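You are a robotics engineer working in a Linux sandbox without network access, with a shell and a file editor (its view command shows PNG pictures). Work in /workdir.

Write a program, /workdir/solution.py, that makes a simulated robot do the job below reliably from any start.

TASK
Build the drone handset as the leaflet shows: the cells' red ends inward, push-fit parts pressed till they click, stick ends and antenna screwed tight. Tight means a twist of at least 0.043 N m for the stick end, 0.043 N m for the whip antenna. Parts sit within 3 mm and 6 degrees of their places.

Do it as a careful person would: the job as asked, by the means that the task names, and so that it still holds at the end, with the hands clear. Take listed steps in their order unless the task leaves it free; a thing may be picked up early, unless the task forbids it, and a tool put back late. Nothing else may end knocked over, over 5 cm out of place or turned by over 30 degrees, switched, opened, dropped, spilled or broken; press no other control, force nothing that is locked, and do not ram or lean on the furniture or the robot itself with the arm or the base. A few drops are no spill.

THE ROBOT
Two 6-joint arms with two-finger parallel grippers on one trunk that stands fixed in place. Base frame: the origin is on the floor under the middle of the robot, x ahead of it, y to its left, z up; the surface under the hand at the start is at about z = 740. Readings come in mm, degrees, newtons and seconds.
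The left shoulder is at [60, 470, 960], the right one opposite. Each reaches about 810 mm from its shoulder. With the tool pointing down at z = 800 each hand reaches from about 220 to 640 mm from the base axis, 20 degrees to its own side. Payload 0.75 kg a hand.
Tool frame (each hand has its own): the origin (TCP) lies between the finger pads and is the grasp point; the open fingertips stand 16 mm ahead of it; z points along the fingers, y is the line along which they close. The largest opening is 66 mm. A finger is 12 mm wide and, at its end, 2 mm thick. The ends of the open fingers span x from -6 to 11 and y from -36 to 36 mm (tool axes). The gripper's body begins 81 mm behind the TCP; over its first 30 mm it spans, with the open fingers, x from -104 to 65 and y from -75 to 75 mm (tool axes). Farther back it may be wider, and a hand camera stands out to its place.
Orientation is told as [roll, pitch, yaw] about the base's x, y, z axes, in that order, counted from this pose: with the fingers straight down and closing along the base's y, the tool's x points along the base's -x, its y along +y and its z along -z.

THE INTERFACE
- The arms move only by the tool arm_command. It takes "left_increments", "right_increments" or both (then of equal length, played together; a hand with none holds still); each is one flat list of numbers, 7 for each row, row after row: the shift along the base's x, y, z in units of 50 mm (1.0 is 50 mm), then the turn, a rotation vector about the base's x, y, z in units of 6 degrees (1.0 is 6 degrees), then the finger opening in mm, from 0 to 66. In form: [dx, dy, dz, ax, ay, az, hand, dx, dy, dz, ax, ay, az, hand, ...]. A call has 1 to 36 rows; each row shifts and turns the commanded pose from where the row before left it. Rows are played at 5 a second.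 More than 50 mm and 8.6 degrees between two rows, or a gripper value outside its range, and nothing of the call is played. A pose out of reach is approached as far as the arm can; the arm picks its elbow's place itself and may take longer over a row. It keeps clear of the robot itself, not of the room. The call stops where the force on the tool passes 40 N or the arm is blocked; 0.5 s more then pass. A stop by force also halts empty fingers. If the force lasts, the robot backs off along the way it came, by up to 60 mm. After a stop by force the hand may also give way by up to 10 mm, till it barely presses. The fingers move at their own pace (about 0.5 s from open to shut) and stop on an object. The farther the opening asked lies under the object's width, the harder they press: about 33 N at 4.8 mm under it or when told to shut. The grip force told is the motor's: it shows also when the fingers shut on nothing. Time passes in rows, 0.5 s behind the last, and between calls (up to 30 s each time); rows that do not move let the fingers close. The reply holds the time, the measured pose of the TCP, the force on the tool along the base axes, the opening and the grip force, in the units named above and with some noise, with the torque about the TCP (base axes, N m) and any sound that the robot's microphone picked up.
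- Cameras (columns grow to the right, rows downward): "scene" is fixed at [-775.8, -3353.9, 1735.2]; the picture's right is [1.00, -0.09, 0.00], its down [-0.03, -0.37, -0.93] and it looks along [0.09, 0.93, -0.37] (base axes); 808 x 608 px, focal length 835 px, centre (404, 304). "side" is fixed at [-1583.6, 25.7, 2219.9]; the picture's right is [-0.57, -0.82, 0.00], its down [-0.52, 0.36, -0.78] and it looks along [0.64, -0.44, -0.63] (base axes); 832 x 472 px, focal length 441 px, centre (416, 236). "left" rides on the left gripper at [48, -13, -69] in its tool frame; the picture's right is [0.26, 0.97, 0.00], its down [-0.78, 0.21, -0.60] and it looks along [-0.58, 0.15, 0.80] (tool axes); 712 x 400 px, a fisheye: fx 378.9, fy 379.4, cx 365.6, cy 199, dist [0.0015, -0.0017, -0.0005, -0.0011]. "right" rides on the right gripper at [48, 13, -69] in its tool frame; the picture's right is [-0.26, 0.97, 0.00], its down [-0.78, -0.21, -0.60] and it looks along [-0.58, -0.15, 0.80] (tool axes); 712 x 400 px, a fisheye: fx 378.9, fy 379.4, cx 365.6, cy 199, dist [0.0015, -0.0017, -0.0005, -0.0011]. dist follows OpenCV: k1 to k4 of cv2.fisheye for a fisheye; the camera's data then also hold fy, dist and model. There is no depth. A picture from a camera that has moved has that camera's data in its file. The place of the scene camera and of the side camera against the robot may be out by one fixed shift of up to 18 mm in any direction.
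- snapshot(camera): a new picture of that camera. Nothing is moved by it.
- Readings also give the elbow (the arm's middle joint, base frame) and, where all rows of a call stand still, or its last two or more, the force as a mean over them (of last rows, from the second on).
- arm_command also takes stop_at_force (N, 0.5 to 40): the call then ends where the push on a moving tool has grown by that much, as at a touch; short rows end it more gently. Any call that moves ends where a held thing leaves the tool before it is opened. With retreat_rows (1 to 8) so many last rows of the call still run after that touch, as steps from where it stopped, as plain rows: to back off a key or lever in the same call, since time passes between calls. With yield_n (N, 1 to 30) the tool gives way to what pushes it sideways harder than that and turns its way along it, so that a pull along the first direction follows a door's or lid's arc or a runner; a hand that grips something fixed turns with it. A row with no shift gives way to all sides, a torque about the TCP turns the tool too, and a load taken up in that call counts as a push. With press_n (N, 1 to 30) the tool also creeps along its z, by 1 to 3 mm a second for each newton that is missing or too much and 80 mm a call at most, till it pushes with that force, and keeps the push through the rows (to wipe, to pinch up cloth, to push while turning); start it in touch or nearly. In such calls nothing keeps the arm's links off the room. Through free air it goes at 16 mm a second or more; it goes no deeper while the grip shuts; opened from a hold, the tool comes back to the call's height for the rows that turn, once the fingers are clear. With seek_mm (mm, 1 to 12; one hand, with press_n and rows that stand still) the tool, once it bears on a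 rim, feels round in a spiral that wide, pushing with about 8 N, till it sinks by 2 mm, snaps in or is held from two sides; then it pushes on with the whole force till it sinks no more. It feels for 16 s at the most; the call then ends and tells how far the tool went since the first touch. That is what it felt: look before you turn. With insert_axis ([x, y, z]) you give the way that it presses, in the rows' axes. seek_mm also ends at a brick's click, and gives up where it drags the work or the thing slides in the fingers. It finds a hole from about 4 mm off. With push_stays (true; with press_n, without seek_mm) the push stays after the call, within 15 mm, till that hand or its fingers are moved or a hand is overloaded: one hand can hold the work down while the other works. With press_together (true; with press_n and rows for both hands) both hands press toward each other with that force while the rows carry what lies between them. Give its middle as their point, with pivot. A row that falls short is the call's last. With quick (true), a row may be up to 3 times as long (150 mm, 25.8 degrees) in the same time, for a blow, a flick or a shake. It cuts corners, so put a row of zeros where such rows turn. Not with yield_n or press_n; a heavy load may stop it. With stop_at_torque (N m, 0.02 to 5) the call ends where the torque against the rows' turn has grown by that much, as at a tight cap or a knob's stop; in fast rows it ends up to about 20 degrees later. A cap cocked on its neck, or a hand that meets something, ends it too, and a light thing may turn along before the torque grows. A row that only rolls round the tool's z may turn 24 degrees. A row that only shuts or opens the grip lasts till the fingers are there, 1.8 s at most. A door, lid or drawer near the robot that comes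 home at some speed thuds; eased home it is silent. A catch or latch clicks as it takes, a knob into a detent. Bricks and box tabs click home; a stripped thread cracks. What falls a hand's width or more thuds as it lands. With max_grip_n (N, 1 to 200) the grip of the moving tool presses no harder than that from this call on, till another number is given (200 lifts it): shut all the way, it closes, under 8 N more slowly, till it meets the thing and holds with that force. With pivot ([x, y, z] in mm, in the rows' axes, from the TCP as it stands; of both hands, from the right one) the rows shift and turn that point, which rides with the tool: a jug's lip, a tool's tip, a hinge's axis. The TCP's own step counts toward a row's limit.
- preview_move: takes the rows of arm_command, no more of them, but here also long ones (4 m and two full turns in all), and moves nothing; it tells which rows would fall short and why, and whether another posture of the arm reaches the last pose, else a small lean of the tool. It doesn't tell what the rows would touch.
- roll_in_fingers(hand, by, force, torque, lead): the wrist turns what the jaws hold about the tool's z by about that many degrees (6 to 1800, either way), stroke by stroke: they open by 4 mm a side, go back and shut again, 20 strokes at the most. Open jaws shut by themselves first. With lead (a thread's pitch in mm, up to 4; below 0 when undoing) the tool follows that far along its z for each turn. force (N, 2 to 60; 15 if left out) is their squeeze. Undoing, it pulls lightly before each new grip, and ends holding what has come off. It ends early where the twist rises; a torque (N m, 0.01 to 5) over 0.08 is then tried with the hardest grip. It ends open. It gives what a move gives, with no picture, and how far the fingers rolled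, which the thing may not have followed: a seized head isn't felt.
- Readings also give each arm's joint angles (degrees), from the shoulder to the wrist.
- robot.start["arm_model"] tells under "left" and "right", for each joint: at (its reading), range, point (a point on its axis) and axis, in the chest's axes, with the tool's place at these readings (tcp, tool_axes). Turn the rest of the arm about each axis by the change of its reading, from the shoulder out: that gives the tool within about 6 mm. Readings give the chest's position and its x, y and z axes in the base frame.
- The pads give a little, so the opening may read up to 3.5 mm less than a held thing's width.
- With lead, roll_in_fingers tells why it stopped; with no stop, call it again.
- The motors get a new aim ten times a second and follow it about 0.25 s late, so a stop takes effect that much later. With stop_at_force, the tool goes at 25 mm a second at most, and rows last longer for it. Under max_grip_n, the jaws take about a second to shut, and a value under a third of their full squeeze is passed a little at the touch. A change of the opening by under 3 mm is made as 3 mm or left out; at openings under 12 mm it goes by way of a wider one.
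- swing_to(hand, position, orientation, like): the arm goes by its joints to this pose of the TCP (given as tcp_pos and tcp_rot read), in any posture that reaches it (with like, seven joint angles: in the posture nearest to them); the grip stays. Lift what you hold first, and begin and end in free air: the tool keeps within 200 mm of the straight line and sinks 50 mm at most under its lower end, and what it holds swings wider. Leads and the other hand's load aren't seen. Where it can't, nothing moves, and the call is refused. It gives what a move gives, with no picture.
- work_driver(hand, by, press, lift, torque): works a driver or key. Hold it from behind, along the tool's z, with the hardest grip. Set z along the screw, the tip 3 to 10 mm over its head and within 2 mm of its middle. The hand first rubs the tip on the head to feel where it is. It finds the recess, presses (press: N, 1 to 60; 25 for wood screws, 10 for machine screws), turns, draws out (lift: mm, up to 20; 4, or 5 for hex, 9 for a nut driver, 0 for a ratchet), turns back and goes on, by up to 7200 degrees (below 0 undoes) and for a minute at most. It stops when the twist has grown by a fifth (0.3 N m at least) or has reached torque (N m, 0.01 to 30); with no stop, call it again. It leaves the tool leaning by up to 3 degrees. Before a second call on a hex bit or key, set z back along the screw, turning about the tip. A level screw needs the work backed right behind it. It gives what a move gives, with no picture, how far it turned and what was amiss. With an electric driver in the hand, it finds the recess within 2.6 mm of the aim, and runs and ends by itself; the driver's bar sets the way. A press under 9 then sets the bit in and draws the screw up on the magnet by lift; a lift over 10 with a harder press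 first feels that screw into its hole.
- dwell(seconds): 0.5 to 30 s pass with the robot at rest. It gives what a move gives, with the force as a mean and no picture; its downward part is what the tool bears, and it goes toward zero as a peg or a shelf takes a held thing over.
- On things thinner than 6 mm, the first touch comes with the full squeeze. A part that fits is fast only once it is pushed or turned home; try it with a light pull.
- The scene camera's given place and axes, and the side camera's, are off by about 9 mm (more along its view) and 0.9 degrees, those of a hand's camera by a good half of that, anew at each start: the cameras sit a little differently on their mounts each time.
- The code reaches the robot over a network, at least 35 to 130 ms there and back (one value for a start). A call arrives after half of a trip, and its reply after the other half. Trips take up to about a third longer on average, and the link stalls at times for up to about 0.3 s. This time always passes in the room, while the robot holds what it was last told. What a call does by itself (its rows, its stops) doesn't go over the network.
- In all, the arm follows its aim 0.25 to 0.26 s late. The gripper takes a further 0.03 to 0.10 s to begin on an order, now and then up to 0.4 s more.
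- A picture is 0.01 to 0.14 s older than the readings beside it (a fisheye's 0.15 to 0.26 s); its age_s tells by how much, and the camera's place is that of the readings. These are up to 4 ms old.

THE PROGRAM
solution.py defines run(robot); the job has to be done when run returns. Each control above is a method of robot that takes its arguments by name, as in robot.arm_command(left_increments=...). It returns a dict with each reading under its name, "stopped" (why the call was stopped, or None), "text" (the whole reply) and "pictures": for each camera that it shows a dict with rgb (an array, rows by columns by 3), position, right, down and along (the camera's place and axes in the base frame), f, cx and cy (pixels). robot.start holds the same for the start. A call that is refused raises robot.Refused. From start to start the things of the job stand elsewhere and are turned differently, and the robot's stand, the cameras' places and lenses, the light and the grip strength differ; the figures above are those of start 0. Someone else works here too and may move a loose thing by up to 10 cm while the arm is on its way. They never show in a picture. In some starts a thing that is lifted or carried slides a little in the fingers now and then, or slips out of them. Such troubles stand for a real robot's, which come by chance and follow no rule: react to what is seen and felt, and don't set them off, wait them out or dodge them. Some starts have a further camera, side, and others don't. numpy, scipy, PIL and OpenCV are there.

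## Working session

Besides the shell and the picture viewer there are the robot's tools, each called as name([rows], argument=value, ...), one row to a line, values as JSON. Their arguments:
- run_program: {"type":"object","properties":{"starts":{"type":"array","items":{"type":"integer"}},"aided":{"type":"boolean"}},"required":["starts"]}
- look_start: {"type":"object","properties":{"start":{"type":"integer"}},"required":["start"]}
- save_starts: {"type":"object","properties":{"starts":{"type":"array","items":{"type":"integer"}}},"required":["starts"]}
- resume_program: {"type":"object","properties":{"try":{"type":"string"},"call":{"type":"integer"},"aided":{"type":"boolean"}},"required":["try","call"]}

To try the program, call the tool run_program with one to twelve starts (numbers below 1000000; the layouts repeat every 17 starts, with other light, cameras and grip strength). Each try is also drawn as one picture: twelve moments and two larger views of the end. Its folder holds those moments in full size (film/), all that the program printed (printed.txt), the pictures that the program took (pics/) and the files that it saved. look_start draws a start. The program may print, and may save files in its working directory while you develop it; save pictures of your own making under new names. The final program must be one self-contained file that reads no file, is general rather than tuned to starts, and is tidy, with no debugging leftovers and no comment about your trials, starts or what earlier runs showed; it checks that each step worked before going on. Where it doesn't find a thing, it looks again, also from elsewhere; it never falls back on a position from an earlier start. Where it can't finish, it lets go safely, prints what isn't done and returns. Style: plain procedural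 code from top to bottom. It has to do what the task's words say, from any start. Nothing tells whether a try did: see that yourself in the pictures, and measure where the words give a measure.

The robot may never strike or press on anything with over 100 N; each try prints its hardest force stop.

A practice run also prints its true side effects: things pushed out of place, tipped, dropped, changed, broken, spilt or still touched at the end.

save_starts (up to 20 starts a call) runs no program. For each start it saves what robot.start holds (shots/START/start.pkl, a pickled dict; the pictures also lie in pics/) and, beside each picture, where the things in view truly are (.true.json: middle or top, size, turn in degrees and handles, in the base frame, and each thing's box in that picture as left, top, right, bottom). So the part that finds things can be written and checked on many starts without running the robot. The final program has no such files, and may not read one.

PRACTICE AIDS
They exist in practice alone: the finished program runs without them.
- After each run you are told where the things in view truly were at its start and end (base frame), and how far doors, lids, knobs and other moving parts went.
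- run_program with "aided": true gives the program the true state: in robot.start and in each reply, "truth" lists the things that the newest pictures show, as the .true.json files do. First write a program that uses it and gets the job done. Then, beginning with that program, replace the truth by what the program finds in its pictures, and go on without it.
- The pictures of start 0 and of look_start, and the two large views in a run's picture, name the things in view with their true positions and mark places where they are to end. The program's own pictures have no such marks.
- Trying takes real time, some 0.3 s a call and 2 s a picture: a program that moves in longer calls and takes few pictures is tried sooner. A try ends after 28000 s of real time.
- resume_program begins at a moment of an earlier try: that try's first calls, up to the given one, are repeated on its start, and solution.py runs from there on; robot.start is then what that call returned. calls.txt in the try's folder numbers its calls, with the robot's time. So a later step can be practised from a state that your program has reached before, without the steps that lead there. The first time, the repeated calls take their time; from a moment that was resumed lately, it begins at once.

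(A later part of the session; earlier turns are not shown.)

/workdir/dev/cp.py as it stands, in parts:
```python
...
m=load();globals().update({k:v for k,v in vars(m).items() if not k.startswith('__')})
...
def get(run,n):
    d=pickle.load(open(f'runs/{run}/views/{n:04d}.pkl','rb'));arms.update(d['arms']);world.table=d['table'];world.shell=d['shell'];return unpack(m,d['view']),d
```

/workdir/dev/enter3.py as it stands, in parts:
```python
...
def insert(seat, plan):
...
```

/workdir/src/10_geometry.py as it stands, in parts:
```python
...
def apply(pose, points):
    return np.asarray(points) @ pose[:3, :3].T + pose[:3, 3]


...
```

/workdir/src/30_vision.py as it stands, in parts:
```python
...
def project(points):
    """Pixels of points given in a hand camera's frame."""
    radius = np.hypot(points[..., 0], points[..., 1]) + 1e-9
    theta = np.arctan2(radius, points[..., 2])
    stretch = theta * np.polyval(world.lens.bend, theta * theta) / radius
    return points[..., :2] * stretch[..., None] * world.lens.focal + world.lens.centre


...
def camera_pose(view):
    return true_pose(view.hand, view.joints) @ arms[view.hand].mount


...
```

```bash
cd /workdir && cat dev/harness.py dev/cp.py dev/stray.py dev/ed.py go tr ts mont; ls; ls dev
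```

```text
import os;os.environ["OMP_NUM_THREADS"]="1";os.environ["OPENBLAS_NUM_THREADS"]="1"
import resource,sys,glob,pickle,time,types,traceback,re
import numpy as np,cv2
cv2.setNumThreads(1)
np.set_printoptions(precision=2,suppress=True,linewidth=200)
def source(): return ''.join(open(f).read() for f in sorted(glob.glob('/workdir/src/*.py')))
def load(text=None):
    m=types.ModuleType('main');sys.modules['main']=m;exec(compile(text or source(),'main.py','exec'),m.__dict__);return m
class Spy:
    def __init__(s,robot,n=0):
        s.robot=robot;s.start=robot.start;s.Refused=robot.Refused;s.n=n;s.f=open('trace.txt','w',buffering=1);s.truth={};s.spent={};s.log=[];s.cap=6000;s.t0=time.time();s.note(robot.start);s.last=robot.start
    def note(s,r):
        if r.get('truth'): s.truth=r['truth']
    def say(s,*a): print(f'[{s.n}]',*a,file=s.f)
    def __getattr__(s,name):
        def call(**kw):
            if time.time()-s.t0>s.cap: raise RuntimeError('time cap')
            t=time.time();r=getattr(s.robot,name)(**kw);s.spent[name]=s.spent.get(name,0)+time.time()-t;s.n+=1;s.note(r)
            if name=='snapshot': s.rgb=r['pictures'][kw['camera']]['rgb'];return r
            s.log.append((s.n,name,kw,{k:v for k,v in r.items() if k not in('pictures','truth')}))
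            s.last=r;h=kw.get('hand') or ('right' if 'right_increments' in kw else 'left')
            extra=[l for l in r['text'].split('\n') if not re.match(r'(time|left_|right_|chest|left joints|right joints)',l)]
            rows=len(kw.get(h+'_increments',[]))//7
            s.say(' ',name[:4],h[0],rows,{k:v for k,v in kw.items() if 'incr' not in k and k!='hand'} or '',r[h+'_tcp_pos'],r[h+'_tcp_rot'],'F',r.get(h+'_mean force',r[h+'_ft_force']),'g',r[h+'_finger_gap'],r[h+'_grip_force'],'t',r['time'],r['stopped'] or '',' / '.join(extra))
            return r
        return call
def overlay(m,view,model,pose,name,label='',crop=True,im=None,**scene):
    e=m.outline(view,model,pose,**scene);s=2
    if im is None: im=cv2.resize((255*np.clip(view.image[...,::-1],0,1)**.8).astype(np.uint8),None,fx=s,fy=s,interpolation=cv2.INTER_CUBIC)
    if len(e.points):
        u=(m.project(m.apply(pose,e.points))+.5)*s-.5
        for p,n in zip(u,e.across):
            t=np.array([n[1],-n[0]])*.7;cv2.line(im,tuple(((p-t)*16).astype(int)),tuple(((p+t)*16).astype(int)),(255,0,255),1,cv2.LINE_AA,4)
    if name is None: return im
    im=im[::-1,::-1].copy();cv2.putText(im,label,(5,20),0,.7,(0,255,255),2);cv2.imwrite(name,im,[1,88])
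def pack(v):
    d=dict(vars(v));d.pop('hues',None);d['image']=(np.clip(v.image,0,1.59)*160).round().astype(np.uint8);return d
def unpack(m,d):
    v=m.Record(**d);v.image=d['image'].astype(np.float32)/160;v.hues=m.hues(cv2.GaussianBlur(v.image,(0,0),.8));return v
def instrument(m,spy,keep=True):
    os.makedirs('views',exist_ok=True);take=m.take_view
    def take_view(hand):
        v=take(hand);v.n=spy.n
        if keep: pickle.dump(dict(view=pack(v),arms=m.arms,table=m.world.table,shell=getattr(m.world,'shell',None),truth=spy.truth),open(f'views/{spy.n:04d}.pkl','wb'))
        return v
    m.take_view=take_view
def checkpoint(m,spy,name):
    w={k:v for k,v in vars(m.world).items() if k not in('robot','reading')}
    pickle.dump(dict(n=spy.n,world=w,arms=m.arms),open(f'cp_{name}.pkl','wb'));spy.say('CHECKPOINT',name)
def restore(m,robot,path):
    d=pickle.load(open(path,'rb'));spy=Spy(robot,d['n']);vars(m.world).update(d['world']);m.arms.update(d['arms']);m.world.robot=spy;vars(m.world).setdefault('clicks',0);m.note(robot.start)
    for a in m.arms.values(): a.holding=getattr(a,'holding',None)
    for k,v in dict(clutter=None,parts=[],reserved=[],rounds=0,clicks=0,failures=[],doubts=[],goal=(None,None)).items(): vars(m.world).setdefault(k,v)
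    return spy
def extra(m,spy,path):
    m.m=m;m.spy=spy;m.overlay=overlay;m.truth_of=truth_of;exec(compile(open(path).read(),path,'exec'),m.__dict__)
def plot(grid,name,w=370,h=240):
    rows=[]
    for row in grid:
        ims=[]
        for x,Ys in row:
            im=np.full((h,w,3),255,np.uint8);Ys=np.array(Ys,float).reshape(len(x),-1);lo,hi=Ys.min(),Ys.max()+1e-9;x=np.array(x,float)
            for y,c in zip(Ys.T,((0,0,220),(0,160,0),(220,0,0),(0,0,0))):
                p=np.c_[40+(x-x.min())/np.ptp(x)*(w-50),h-15-(y-lo)/(hi-lo)*(h-25)].astype(np.int32);cv2.polylines(im,[p],False,c,1,cv2.LINE_AA)
                for q in p: cv2.circle(im,tuple(q),2,c,-1)
            for t,p in ((f'{hi:.2f}',(0,12)),(f'{lo:.2f}',(0,h-15)),(f'{x.min():.2f}',(40,h-2)),(f'{x.max():.2f}',(w-45,h-2))): cv2.putText(im,t,p,0,.4,(0,0,0))
            ims.append(im)
        rows.append(np.hstack(ims))
    cv2.imwrite(name,np.vstack(rows))
def debugging(m,spy):
    os.makedirs('dbg',exist_ok=True)
    def fmt(a): return np.round(a,1) if isinstance(a,np.ndarray) else round(a,2) if isinstance(a,float) else a
    def debug(tag,part,*a):
        if part is not None:
            view,found,*a=a;im=None
            if a and isinstance(a[0],tuple):
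                (model,shell,hidden),*a=a;im=overlay(m,view,model,shell.in_camera,None,hidden=hidden);a=[shell.score,*a]
            overlay(m,view,m.MODELS[part.kind],found.in_camera,f'dbg/{spy.n:04d}_{tag}.jpg',f'{spy.n} {part.kind} {found.score:.2f}',im=im);a=[part.kind,found.score,*a]
        if tag=='views': pickle.dump([pack(v) for v in a[0]],open('survey.pkl','wb'));checkpoint(m,spy,'cal');return
        if tag=='held': return
        if tag=='stray':
            part,views,choices,best=a;w={k:v for k,v in vars(m.world).items() if k not in('robot','reading')}
            pickle.dump(dict(part=part,views=[v.n for v in views],world=w,arms=m.arms,best=best,truth=spy.truth),open(f'stray_{spy.n}.pkl','wb'))
            a=[part.kind,[(round(float(p.edges),2),round(float(p.colours),2)) for p in sorted(choices,key=lambda p:-p.merit)[:3]],m.middle_of(best),best.pose[2,:3],best.flat,'TRUE',truth_of(m,spy,best)]
        if tag in('work','hand','close','done'): a=[*a,'TRUE',truth_of(m,spy,part)]
        spy.say('#',tag,*map(fmt,a))
    m.debug=debug
def truth_of(m,spy,part):
    T=[t for t in (spy.truth or []) if t['name'].endswith(part.kind) and 'centre' in t]
    h=[h for h,a in m.arms.items() if a.holding is part];c=(m.tool_pose(h[0])@part.in_hand)[:3,3] if h else part.pose[:3,3]
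    if not T: return ''
    t=min(T,key=lambda t:np.linalg.norm(np.array(t['centre'])-c));return ' '.join(str(int(v)) for v in (*t['centre'][:2],t['foot_top_z'][0],t['yaw'],t['tilt']))
def drive(robot,resume=None,upto=19,hook=None,skip=True):
    """resume: 'NNN_startS/name' of a checkpoint"""
    m=load();t0=time.time()
    if resume:
        run,name=resume.split('/');spy=restore(m,robot,f'/workdir/runs/{run}/cp_{name}.pkl')
    else: spy=Spy(robot);name='';m.begin(spy)
    instrument(m,spy);debugging(m,spy)
    if hook: hook(m,spy)
    try:
        if not name: m.get_ready()
        if name=='cal': m.take_stock([unpack(m,d) for d in pickle.load(open(f'/workdir/runs/{run}/survey.pkl','rb'))[:27]])
        if name:
            for h in m.HANDS: m.anchor(h)
        if name in('','cal'):
            spy.say('# parts',[(p.kind,round(float(p.merit),2),p.flat) for p in m.world.parts if p.merit<.5 or not p.flat],'missing',[k for k in m.KINDS if m.missing(k)]);checkpoint(m,spy,'stock')
        if name in('','cal','stock'): m.unstack();m.bring_shell();checkpoint(m,spy,'shell')
        first=sum(p.seat is not None for p in m.world.parts)
        for k in (range(first,upto) if isinstance(upto,int) else upto):
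            spy.say('# SEAT',k,m.SEATS[k].kind,'real',round(time.time()-t0))
            try:
                m.fill(m.SEATS[k])
            except m.Trouble as e:
                if not skip: raise
                spy.say('# SKIPPED',e);print('SKIPPED',e)
            checkpoint(m,spy,f'done{k}')
        if upto==19: m.withdraw()
    except Exception as e:
        spy.say('# END',repr(e));spy.say(traceback.format_exc()[-900:]);print('END',repr(e))
    pickle.dump(spy.log,open('log.pkl','wb'))
    print({k:round(v) for k,v in spy.spent.items()},'calls',spy.n,'sim',spy.last['time'],'real',round(time.time()-t0),'fitted',sum(p.seat is not None for p in m.world.parts),m.world.doubts,'rss',resource.getrusage(0).ru_maxrss//1024,'cpu',round(time.process_time()))

def drops(plan):
    """plan: {start-independent seat index: 'table'|'shell'}; opens the fingers once for each"""
    def hook(m,spy):
        rng=np.random.default_rng(int(abs(spy.start['left_tcp_pos'][0])*10));todo=dict(plan(rng));line_up=m.line_up
        spy.say('# drops',todo)
        def dropping(seat,goal):
            k=[i for i,s in enumerate(m.SEATS) if s is seat][0];how=todo.pop(k,None);part=m.arms['left'].holding
            if how:
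                if how=='shell':
                    pose=m.world.shell@m.shifted(goal,np.r_[rng.uniform(-14,14,2),0]);tall=max(s.starts[:,2].max() for s in m.handset_solids());pose[2,3]=m.world.table+tall+8
                    m.travel('left',pose@m.inv(part.in_hand))
                else: m.move('left',m.lifted('left',m.tool_pose('left'),15)@m.frame(rotation=-rng.uniform(0,35)*m.Y))
                spy.say('# FORCED DROP',how);m.move('left',gap=min(66,m.arms['left'].gap+25),pause=3);m.move('left',m.lifted('left',m.tool_pose('left'),25));m.move('left',gap=0,pause=4)
                m.release('left');raise m.Trouble('forced')
            return line_up(seat,goal)
        m.line_up=dropping
    return hook
import sys;sys.path.insert(0,'/workdir/dev')
from harness import *
m=load();globals().update({k:v for k,v in vars(m).items() if not k.startswith('__')})
def cp(name):
    run,name=name.split('/');d=pickle.load(open(f'/workdir/runs/{run}/cp_{name}.pkl','rb'));vars(world).update(d['world']);arms.update(d['arms'])
    vars(world).setdefault('failures',[])
def get(run,n):
    d=pickle.load(open(f'runs/{run}/views/{n:04d}.pkl','rb'));arms.update(d['arms']);world.table=d['table'];world.shell=d['shell'];return unpack(m,d['view']),d
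import sys;sys.path.insert(0,'/workdir/dev')
from cp import *
LAST={}
def dbg(tag,p,*a):
    if tag=='stray': LAST['choices']=a[2]
m.debug=dbg
def show(views,part,at=None,w=260,h=200,plain=False):
    ims=[]
    for v in views:
        ic=inv(camera_pose(v))@part.pose
        im=overlay(m,v,MODELS[part.kind],ic if not plain else m.frame((0,0,-999)),None,others=m.scenery(middle_of(part),90,part))
        u=(project(apply(inv(camera_pose(v)),middle_of(part) if at is None else at))*2).astype(int).clip(0,[1420,798])
        ims.append(np.pad(im,((300,300),(300,300),(0,0)))[u[1]+300-h//2:u[1]+300+h//2,u[0]+300-w//2:u[0]+300+w//2][::-1,::-1])
    while len(ims)<3: ims.append(ims[0]*0)
    return np.hstack(ims[:3])
def case(name):
    run,n=name.split(':');run=glob.glob(f'runs/*{run}')[0][5:] if '_' in run else '043_start'+run
    d=pickle.load(open(f'runs/{run}/stray_{n}.pkl','rb'));got=[get(run,k) for k in d['views']]
    vars(world).update(d['world']);arms.update(d['arms'])
    T=[t for g in got for t in g[1]['truth'] if t['name'].endswith(d['part'].kind) and 'centre' in t]
    t=min(T,key=lambda t:norm(np.array(t['centre'][:2])-middle_of(d['part'])[:2])) if T else None
    return d,[g[0] for g in got],t
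def centre(p):
    pts=MODELS[p.kind].points;return apply(p.pose,(pts.min(0)+pts.max(0))/2)
if __name__=='__main__':
    rows=[]
    for name in sys.argv[1:]:
        d,views,t=case(name);t0=time.time()
        best=d['best'] if os.environ.get('OLD') else m.find_stray(d['part'],views)
        print(name,best.kind,f"e{best.edges:.2f} c{best.colours:.2f} m{best.merit:.2f}",'flat' if best.flat else '',f"tilt {angle(best.pose[:3,2],Z):.0f}",*(['true',t['tilt'],'off',(centre(best)-t['centre']).round()] if t else []),f'{time.time()-t0:.0f}s')
        rows.append(show(views,best,np.array(t['centre']) if t else None).copy());cv2.putText(rows[-1],name,(3,14),0,.5,(0,255,255),1)
    if len(rows)%2: rows.append(rows[0]*0)
    cv2.imwrite('/tmp/m.jpg',np.vstack([np.hstack(rows[k:k+2]) for k in range(0,len(rows),2)]),[1,90])
def sub(f,a,b,n=1):
    f='/workdir/src/'+f;s=open(f).read();assert a in s,(f,a);assert n==0 or s.count(a)==n,(f,a,s.count(a));open(f,'w').write(s.replace(a,b))
def between(f,a,b,new):
    f='/workdir/src/'+f;s=open(f).read();i=s.index(a);j=s.index(b,i) if b else len(s);open(f,'w').write(s[:i]+new+s[j:])
#!/bin/bash
# usage: go [resume] [upto]
r=None; [ -n "$1" ] && [ "$1" != "-" ] && r="'$1'"
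cat > /workdir/solution.py <<F
import sys;sys.path.insert(0,'/workdir/dev')
from harness import *
def run(robot): drive(robot,$r,${2:-19})
F
[ "$r" != None ] && grep -h "CHECKPOINT ${1#*/}\$" /workdir/runs/${1%/*}/trace.txt | tail -1
cd /workdir && python3 -c "
import sys;sys.path.insert(0,'dev')
from harness import *
load()" && python3 -m pyflakes --version >/dev/null 2>&1
true
#!/bin/bash
# usage: tr RUN [from] [to]
f=$(ls -d /workdir/runs/$1* | head -1)/trace.txt
awk -v a=${2:-0} -v b=${3:-99999} '{n=$1; gsub(/[\[\]]/,"",n); if (n+0>=a && n+0<=b) print}' $f | sed -e 's/ arm_//' -e 's/stops so far: [0-9]*, the hardest at [0-9]* N//' -e 's/, /,/g' -e 's/  */ /g' | cut -c1-${W:-230}
#!/bin/bash
# summary of a trace
W=400 ./tr "$@" | grep -E "#|CHECK|click|crack|thud|stopped|roll" | grep -vE "# (enter|hover) |CHECKPOINT (held|done)" | sed -E -e "s/ [lr] [0-9]+ .* t [0-9.]+ / >> /" -e 's/\[ /[/g' -e 's/(\.) / /g' -e 's/-0 /0 /g' | cut -c1-${C:-170}
#!/usr/bin/env python3
# mont RUN cols scale n n n ...  (crop around the middle with C=1)
import sys,glob,cv2,numpy as np,os
run,cols,sc=sys.argv[1],int(sys.argv[2]),float(sys.argv[3]);ims=[]
for n in sys.argv[4:]:
    r=run
    if ':' in n: r,n=n.split(':')
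    im=cv2.imread(sorted(glob.glob(f'/workdir/runs/{r}*/dbg/{int(n):04d}_*'))[0])
    if os.environ.get('C'):
        w,h=map(int,os.environ['C'].split('x'));lab=im[:28,:w].copy();y=min(800-h,500-h//2);im=im[y:y+h,690-w//2:690+w//2].copy();im[:28]=lab
    ims.append(cv2.resize(im,None,fx=sc,fy=sc,interpolation=cv2.INTER_AREA))
while len(ims)%cols: ims.append(ims[0]*0)
cv2.imwrite('/tmp/m.jpg',np.vstack([np.hstack(ims[k:k+cols]) for k in range(0,len(ims),cols)]),[1,90])
dev
go
mont
pics
runs
shots
solution.py
src
src_bak1
start0
tr
ts
up.py
v
__pycache__
base.py
bias.py
cal0.pkl
cal0.py
cone.py
cp.py
crops.py
det.py
ed.py
enter1.py
enter2.py
enter3.py
fing.pkl
fing0.py
fing1.py
fitmodel.py
front1.py
front2.py
harness.py
inhand.py
joint.py
kin0.pkl
kin2.py
kin3.pkl
kin3.py
kin5.pkl
kin8.pkl
lead.py
mech.py
parts0.py
plans.py
resp.py
screw1.py
screw2.py
screw3.py
screw4.py
sfm.pkl
sfm.py
shellfit.pkl
shellfit2.pkl
show.py
stiff.py
stray.py
surv.py
truth.py
tune.py
vis.py
```

```bash
cd /workdir && cp -r src src_bak2 && for s in 6 8 9 10 11; do echo == $s; C=150 ./ts 043_start$s | awk '/SEAT 16/{f=1} f' | grep -E "bore|TROUBLE|SEAT|stray|close|placed" | head -24; done
```

```text
== 6
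[697] # SEAT 16 stick end real 2754
[700] # close stick end 0.69 0.42 [0.7 -0.1 0 0.6 -0.7 1 ] TRUE 281 -25 739 -132 90
[700] # bore 1 False 1.06
[710] # placed [0.7 0.6 0 -3.1 2.8 0.4]
[715] # close stick end 0.58 0.4 [0 0 0 0.4 -0.5 -0.1] TRUE 319 75 740 -5 0
[715] # bore 1 True 0.99
[853] # SEAT 17 stick end real 3133
[856] # close stick end 0.77 0.38 [0.5 -0.2 0 0.5 -0.3 -0.3] TRUE 512 -56 739 167 90
[856] # bore 1 False 0.42
[866] # placed [0.6 0.4 0.4 -2.3 1.3 3.2]
[871] # close stick end 0.58 0.38 [0 0 0 -0.6 -0.8 0 ] TRUE 317 59 740 -42 180
[871] # bore 1 True 0.17
[871] # TROUBLE there is no way to grip the stick end
[877] # stray stick end [(0.77,0.46),(0.77,0.45),(0.77,0.45)] [315.7 58.6 749.7] [0 0 1.] True TRUE 317 59 740 -42 180
[879] # close stick end 0.66 0.41 [0.2 0 0 -0.1 0.4 0 ] TRUE 317 59 740 -42 180
[879] # bore 1 True 0.27
[879] # TROUBLE there is no way to grip the stick end
[885] # stray stick end [(0.77,0.46),(0.77,0.46),(0.77,0.46)] [315.7 58.8 749.7] [0 0 1.] True TRUE 317 59 740 -42 180
[887] # close stick end 0.62 0.46 [-0.1 0.1 0 -0.2 0.1 0.1] TRUE 317 59 740 -42 180
[887] # bore 1 True 0.18
[887] # TROUBLE there is no way to grip the stick end
[893] # stray stick end [(0.8,0.49),(0.8,0.49),(0.8,0.49)] [315.8 58.7 749.7] [0 0 1.] True TRUE 317 59 740 -42 180
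[895] # close stick end 0.65 0.47 [0.1 0.1 0 -0.4 0.5 0 ] TRUE 317 59 740 -42 180
[895] # bore 1 True 0.05
== 8
[1459] # SEAT 16 stick end real 3689
[1462] # close stick end 0.61 0.42 [0.7 -0.2 0 -0.2 0.6 -1.5] TRUE 484 -207 739 154 90
[1462] # bore 1 False 0.91
[1471] # placed [0.6 0.6 -0.4 -1.5 4 1.1]
[1476] # close stick end 0.59 0.36 [0 0 0 1.7 0.8 0.1] TRUE 354 88 740 -8 180
[1476] # bore 1 True 0.11
[1476] # TROUBLE there is no way to grip the stick end
[1482] # stray stick end [(0.76,0.42),(0.76,0.42),(0.76,0.42)] [353.1 87.8 749.2] [0 0 1.] True TRUE 354 88 740 -8 180
[1484] # close stick end 0.58 0.37 [-0.1 0.1 0 -0.7 0 0.2] TRUE 354 88 740 -8 180
[1484] # bore 1 True 0.27
[1484] # TROUBLE there is no way to grip the stick end
[1490] # stray stick end [(0.74,0.42),(0.74,0.42),(0.74,0.42)] [352.8 87.7 749.2] [0 0 1.] True TRUE 354 88 740 -8 180
[1492] # close stick end 0.61 0.38 [0 0 0 -0.3 -0.1 0.1] TRUE 354 88 740 -8 180
[1492] # bore 1 False 0.24
[1613] # TROUBLE the stick end did not go into its place
[1619] # placed [0 -0.7 0.3 1.6 4 -0.1]
[1627] # stray stick end [(0.72,0.45),(0.72,0.45),(0.72,0.45)] [335.7 186.1 749.2] [0 0 1.] True TRUE 336 186 740 -34 180
[1629] # close stick end 0.6 0.43 [0 0.2 0 -0.7 0 0 ] TRUE 336 186 740 -34 180
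[1629] # bore 1 True 0.31
[1629] # TROUBLE there is no way to grip the stick end
[1635] # stray stick end [(0.73,0.44),(0.72,0.43),(0.72,0.43)] [335.6 186.3 749.2] [0 0 1.] True TRUE 336 186 740 -34 180
[1637] # close stick end 0.59 0.39 [-0.1 0 0 -0.2 0.1 0.1] TRUE 336 186 740 -34 180
[1637] # bore 1 True 0.09
[1637] # TROUBLE there is no way to grip the stick end
== 9
[700] # SEAT 16 stick end real 2452
[703] # close stick end 0.66 0.34 [0 0 0 0.6 0.1 0.1] TRUE 376 -193 739 -142 90
[703] # bore 1 False 1.05
[712] # placed [0.5 0.4 0.2 -1.2 2 1.2]
[717] # close stick end 0.6 0.39 [-0.2 0.1 0 0.7 0 0 ] TRUE 318 72 740 -70 0
[717] # bore 1 True 1.0
[859] # SEAT 17 stick end real 2838
[862] # close stick end 0.64 0.52 [0.7 0.1 0 -0.1 0.7 -1 ] TRUE 429 -166 739 112 90
[862] # bore 1 False 0.67
[872] # placed [0.7 0.7 -0.2 -0.9 3.4 0.7]
[877] # close stick end 0.63 0.39 [-0.2 0.1 0 1 0.4 0 ] TRUE 319 73 740 -7 180
[877] # bore 1 True 0.13
[877] # TROUBLE there is no way to grip the stick end
[883] # stray stick end [(0.81,0.44),(0.81,0.44),(0.81,0.44)] [319.3 72.9 750.3] [0 0 1.] True TRUE 319 73 740 -7 180
[885] # close stick end 0.73 0.43 [0.2 0 0 0.2 0.9 0 ] TRUE 319 73 740 -7 180
[885] # bore 1 True 0.13
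[885] # TROUBLE there is no way to grip the stick end
[891] # stray stick end [(0.82,0.44),(0.82,0.44),(0.82,0.44)] [319 73 750.3] [0 0 1.] True TRUE 319 73 740 -7 180
[893] # close stick end 0.69 0.43 [0 0.1 0 -0.2 0 0.1] TRUE 319 73 740 -7 180
[893] # bore 1 True 0.34
[893] # TROUBLE there is no way to grip the stick end
[899] # stray stick end [(0.82,0.46),(0.82,0.46),(0.82,0.46)] [319.1 72.9 750.3] [0 0 1.] True TRUE 319 73 740 -7 180
[901] # close stick end 0.7 0.49 [0 0.2 0 -0.3 0.4 0.1] TRUE 319 73 740 -7 180
[901] # bore 1 True 0.16
== 10
[794] # SEAT 16 stick end real 2763
[796] # close stick end 0.57 0.39 [0.2 0.2 0 -1.7 -0.8 0 ] TRUE 477 377 740 -85 180
[796] # bore 1 True 0.21
[796] # TROUBLE there is no way to grip the stick end
[802] # stray stick end [(0.76,0.47),(0.76,0.47),(0.76,0.47)] [477 375.9 750.6] [0 0 1.] True TRUE 477 377 740 -85 180
[804] # close stick end 0.6 0.4 [0 -0.1 0 -0.7 0.8 -0.1] TRUE 477 377 740 -85 180
[804] # bore 1 False 0.17
[925] # TROUBLE the stick end did not go into its place
[931] # placed [0.1 -0.1 -0.2 -1.2 -0.7 0.2]
[939] # stray stick end [(0.78,0.45),(0.78,0.45),(0.78,0.45)] [378.8 182.9 750.6] [0 0 1.] True TRUE 378 184 740 -89 180
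[941] # close stick end 0.59 0.44 [0 0 0 -0.3 0.4 0 ] TRUE 378 184 740 -89 180
[941] # bore 1 True 0.14
[941] # TROUBLE there is no way to grip the stick end
[947] # stray stick end [(0.77,0.43),(0.77,0.43),(0.77,0.43)] [378.9 182.9 750.6] [0 0 1.] True TRUE 378 184 740 -89 180
[949] # close stick end 0.62 0.43 [0 -0.1 0 -0.6 -0.4 0.1] TRUE 378 184 740 -89 180
[949] # bore 1 True 0.24
[949] # TROUBLE there is no way to grip the stick end
[955] # stray stick end [(0.77,0.46),(0.78,0.45),(0.78,0.45)] [378.8 182.9 750.6] [0 0 1.] True TRUE 378 184 740 -89 180
[957] # close stick end 0.66 0.43 [0 0.1 0 -0.1 0.3 0 ] TRUE 378 184 740 -89 180
[957] # bore 1 True 0.1
[957] # TROUBLE there is no way to grip the stick end
[963] # stray stick end [(0.77,0.45),(0.77,0.44),(0.77,0.44)] [378.8 182.9 750.6] [0 0 1.] True TRUE 378 184 740 -89 180
[965] # close stick end 0.66 0.43 [-0.1 -0.2 0 -0.3 0.6 0.2] TRUE 378 184 740 -89 180
[965] # bore 1 True 0.43
== 11
[712] # SEAT 16 stick end real 2612
[715] # close stick end 0.57 0.49 [0.3 0.1 0 0.1 0.3 0.4] TRUE 308 -252 739 -169 90
[724] # placed [0.2 -0.4 0.2 0.1 0.5 -1.5]
[729] # close stick end 0.8 0.24 [1.5 0.3 0 0.1 -1 3.2] TRUE 318 -138 739 -2 90
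[729] # bore 1 False 0.2
[740] # placed [0 -0.1 -0.3 -0.8 1.2 2.8]
[744] # close stick end 0.59 0.39 [0 0 0 -1 1.8 0 ] TRUE 315 70 740 167 180
[744] # bore 1 True 0.59
[744] # TROUBLE there is no way to grip the stick end
[750] # stray stick end [(0.77,0.5),(0.77,0.5),(0.77,0.5)] [313.4 69.9 749 ] [0 0 1.] True TRUE 315 70 740 167 180
[752] # close stick end 0.66 0.4 [0 0 0 -0.4 -0.1 0 ] TRUE 315 70 740 167 180
[752] # bore 1 True 0.46
[752] # TROUBLE there is no way to grip the stick end
[758] # stray stick end [(0.77,0.47),(0.77,0.47),(0.77,0.47)] [313.2 70.2 749 ] [0 0 1.] True TRUE 315 70 740 167 180
[760] # close stick end 0.69 0.5 [0 0.2 0 -0.4 0.6 -0.1] TRUE 315 70 740 167 180
[760] # bore 1 True 0.19
[760] # TROUBLE there is no way to grip the stick end
[766] # stray stick end [(0.78,0.5),(0.78,0.5),(0.78,0.5)] [313.6 69.7 749 ] [0 0 1.] True TRUE 315 70 740 167 180
[768] # close stick end 0.69 0.43 [0.1 -0.1 0 -0.7 -0.3 0 ] TRUE 315 70 740 167 180
[768] # bore 1 True 0.42
[768] # TROUBLE there is no way to grip the stick end
[774] # stray stick end [(0.77,0.49),(0.76,0.49),(0.76,0.49)] [313.3 69.9 749 ] [0 0 1.] True TRUE 315 70 740 167 180
[776] # close stick end 0.7 0.36 [0.2 0 0 0.1 0.9 0 ] TRUE 315 70 740 167 180
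[776] # bore 1 True 0.08
```

```bash
cd /workdir && cat > dev/bores.py <<'E'
import sys;sys.path.insert(0,'/workdir/dev')
from cp import *
import re
ims=[]
for name in sys.argv[1:]:
    run,n=name.split(':');v,d=get('043_start'+run,int(n))
    line=[l for l in open(f'runs/043_start{run}/trace.txt') if l.startswith(f'[{n}] #') and 'TRUE' in l][0]
    x,y,z,yaw,tilt=map(float,line.split('TRUE')[1].split())
    u=project(apply(inv(camera_pose(v)),[x,y,z+8])).astype(int)
    im=np.pad((255*np.clip(v.image[...,::-1],0,1)**.7).astype(np.uint8),((200,200),(200,200),(0,0)))[u[1]+200-50:u[1]+200+50,u[0]+200-50:u[0]+200+50][::-1,::-1]
    im=cv2.resize(im,None,fx=2.4,fy=2.4,interpolation=cv2.INTER_CUBIC);cv2.putText(im,f'{name} {yaw:.0f} {tilt:.0f}',(2,12),0,.45,(255,255,0));ims.append(im)
while len(ims)%6: ims.append(ims[0]*0)
cv2.imwrite('/tmp/m.jpg',np.vstack([np.hstack(ims[k:k+6]) for k in range(0,len(ims),6)]))
E
for s in 6 7 8 9 10 11; do grep -hE "# (close|hand) stick end" runs/043_start$s/trace.txt | head -4 | sed -E "s/^\[([0-9]+)\].*/$s:\1/"; done | tr '\n' ' ' > /tmp/l; cat /tmp/l; python3 dev/bores.py $(cat /tmp/l)
```

```text
6:700 6:705 6:715 6:721 7:788 7:790 7:796 7:805 8:1462 8:1467 8:1476 8:1484 9:703 9:708 9:717 9:722 10:111 10:117 10:796 10:804 11:715 11:720 11:729 11:736 Traceback (most recent call last):
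  File "/workdir/dev/bores.py", line 9, in <module>
    u=project(apply(inv(camera_pose(v)),[x,y,z+8])).astype(int)
      ~~~~~~~^^^^^^^^^^^^^^^^^^^^^^^^^^^^^^^^^^^^^^
  File "main.py", line 441, in project
AttributeError: 'types.SimpleNamespace' object has no attribute 'lens'
```

View /tmp/m.jpg

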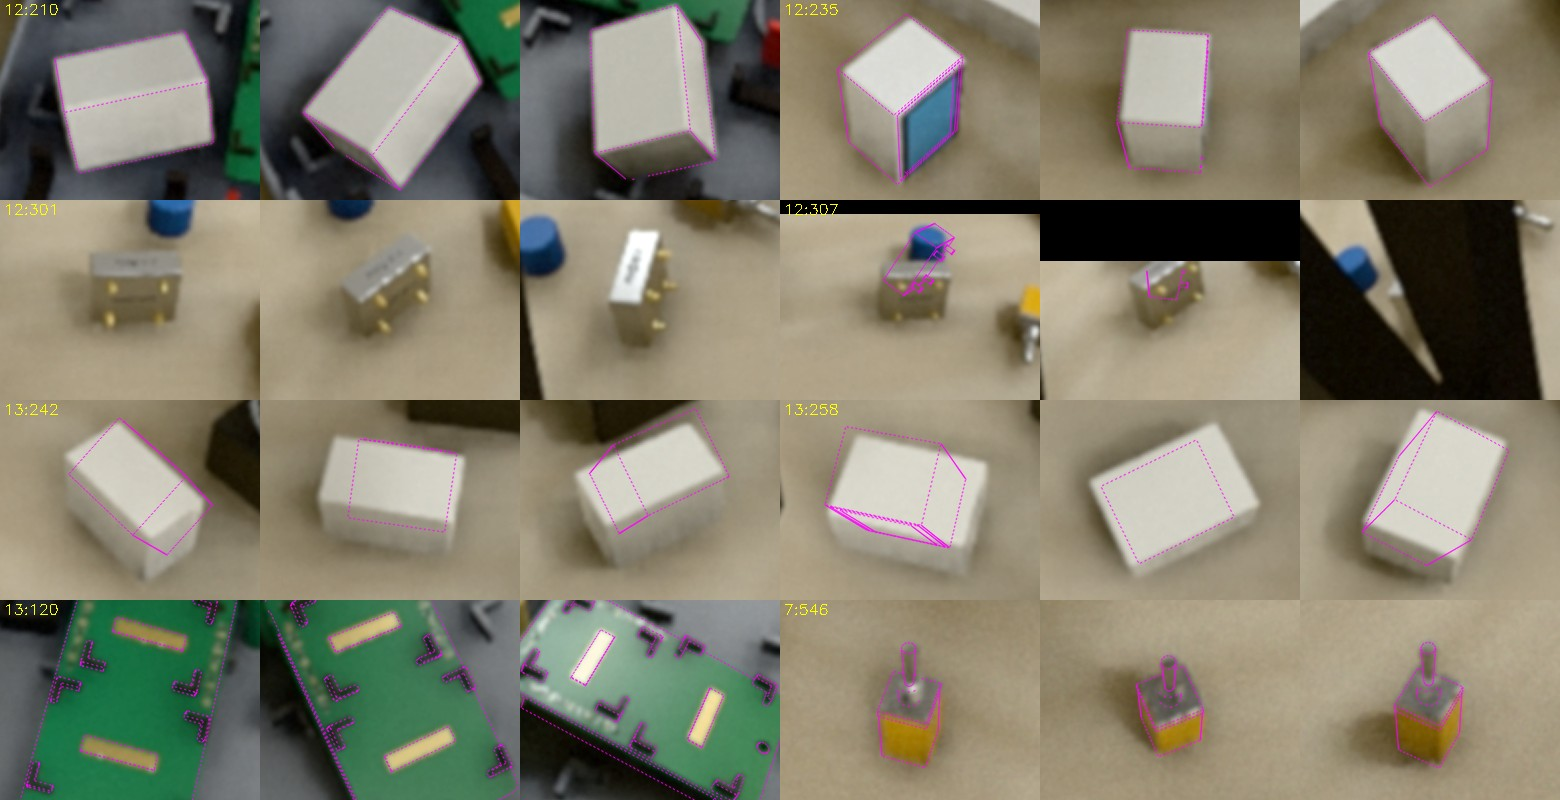

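```bash
cd /workdir && sed -i "s/run,n=name.split(':');v,d=/run,n=name.split(':');cp('043_start'+run+'\/cal');v,d=/" dev/bores.py && python3 dev/bores.py $(cat /tmp/l)
```

```text
(no output)
```

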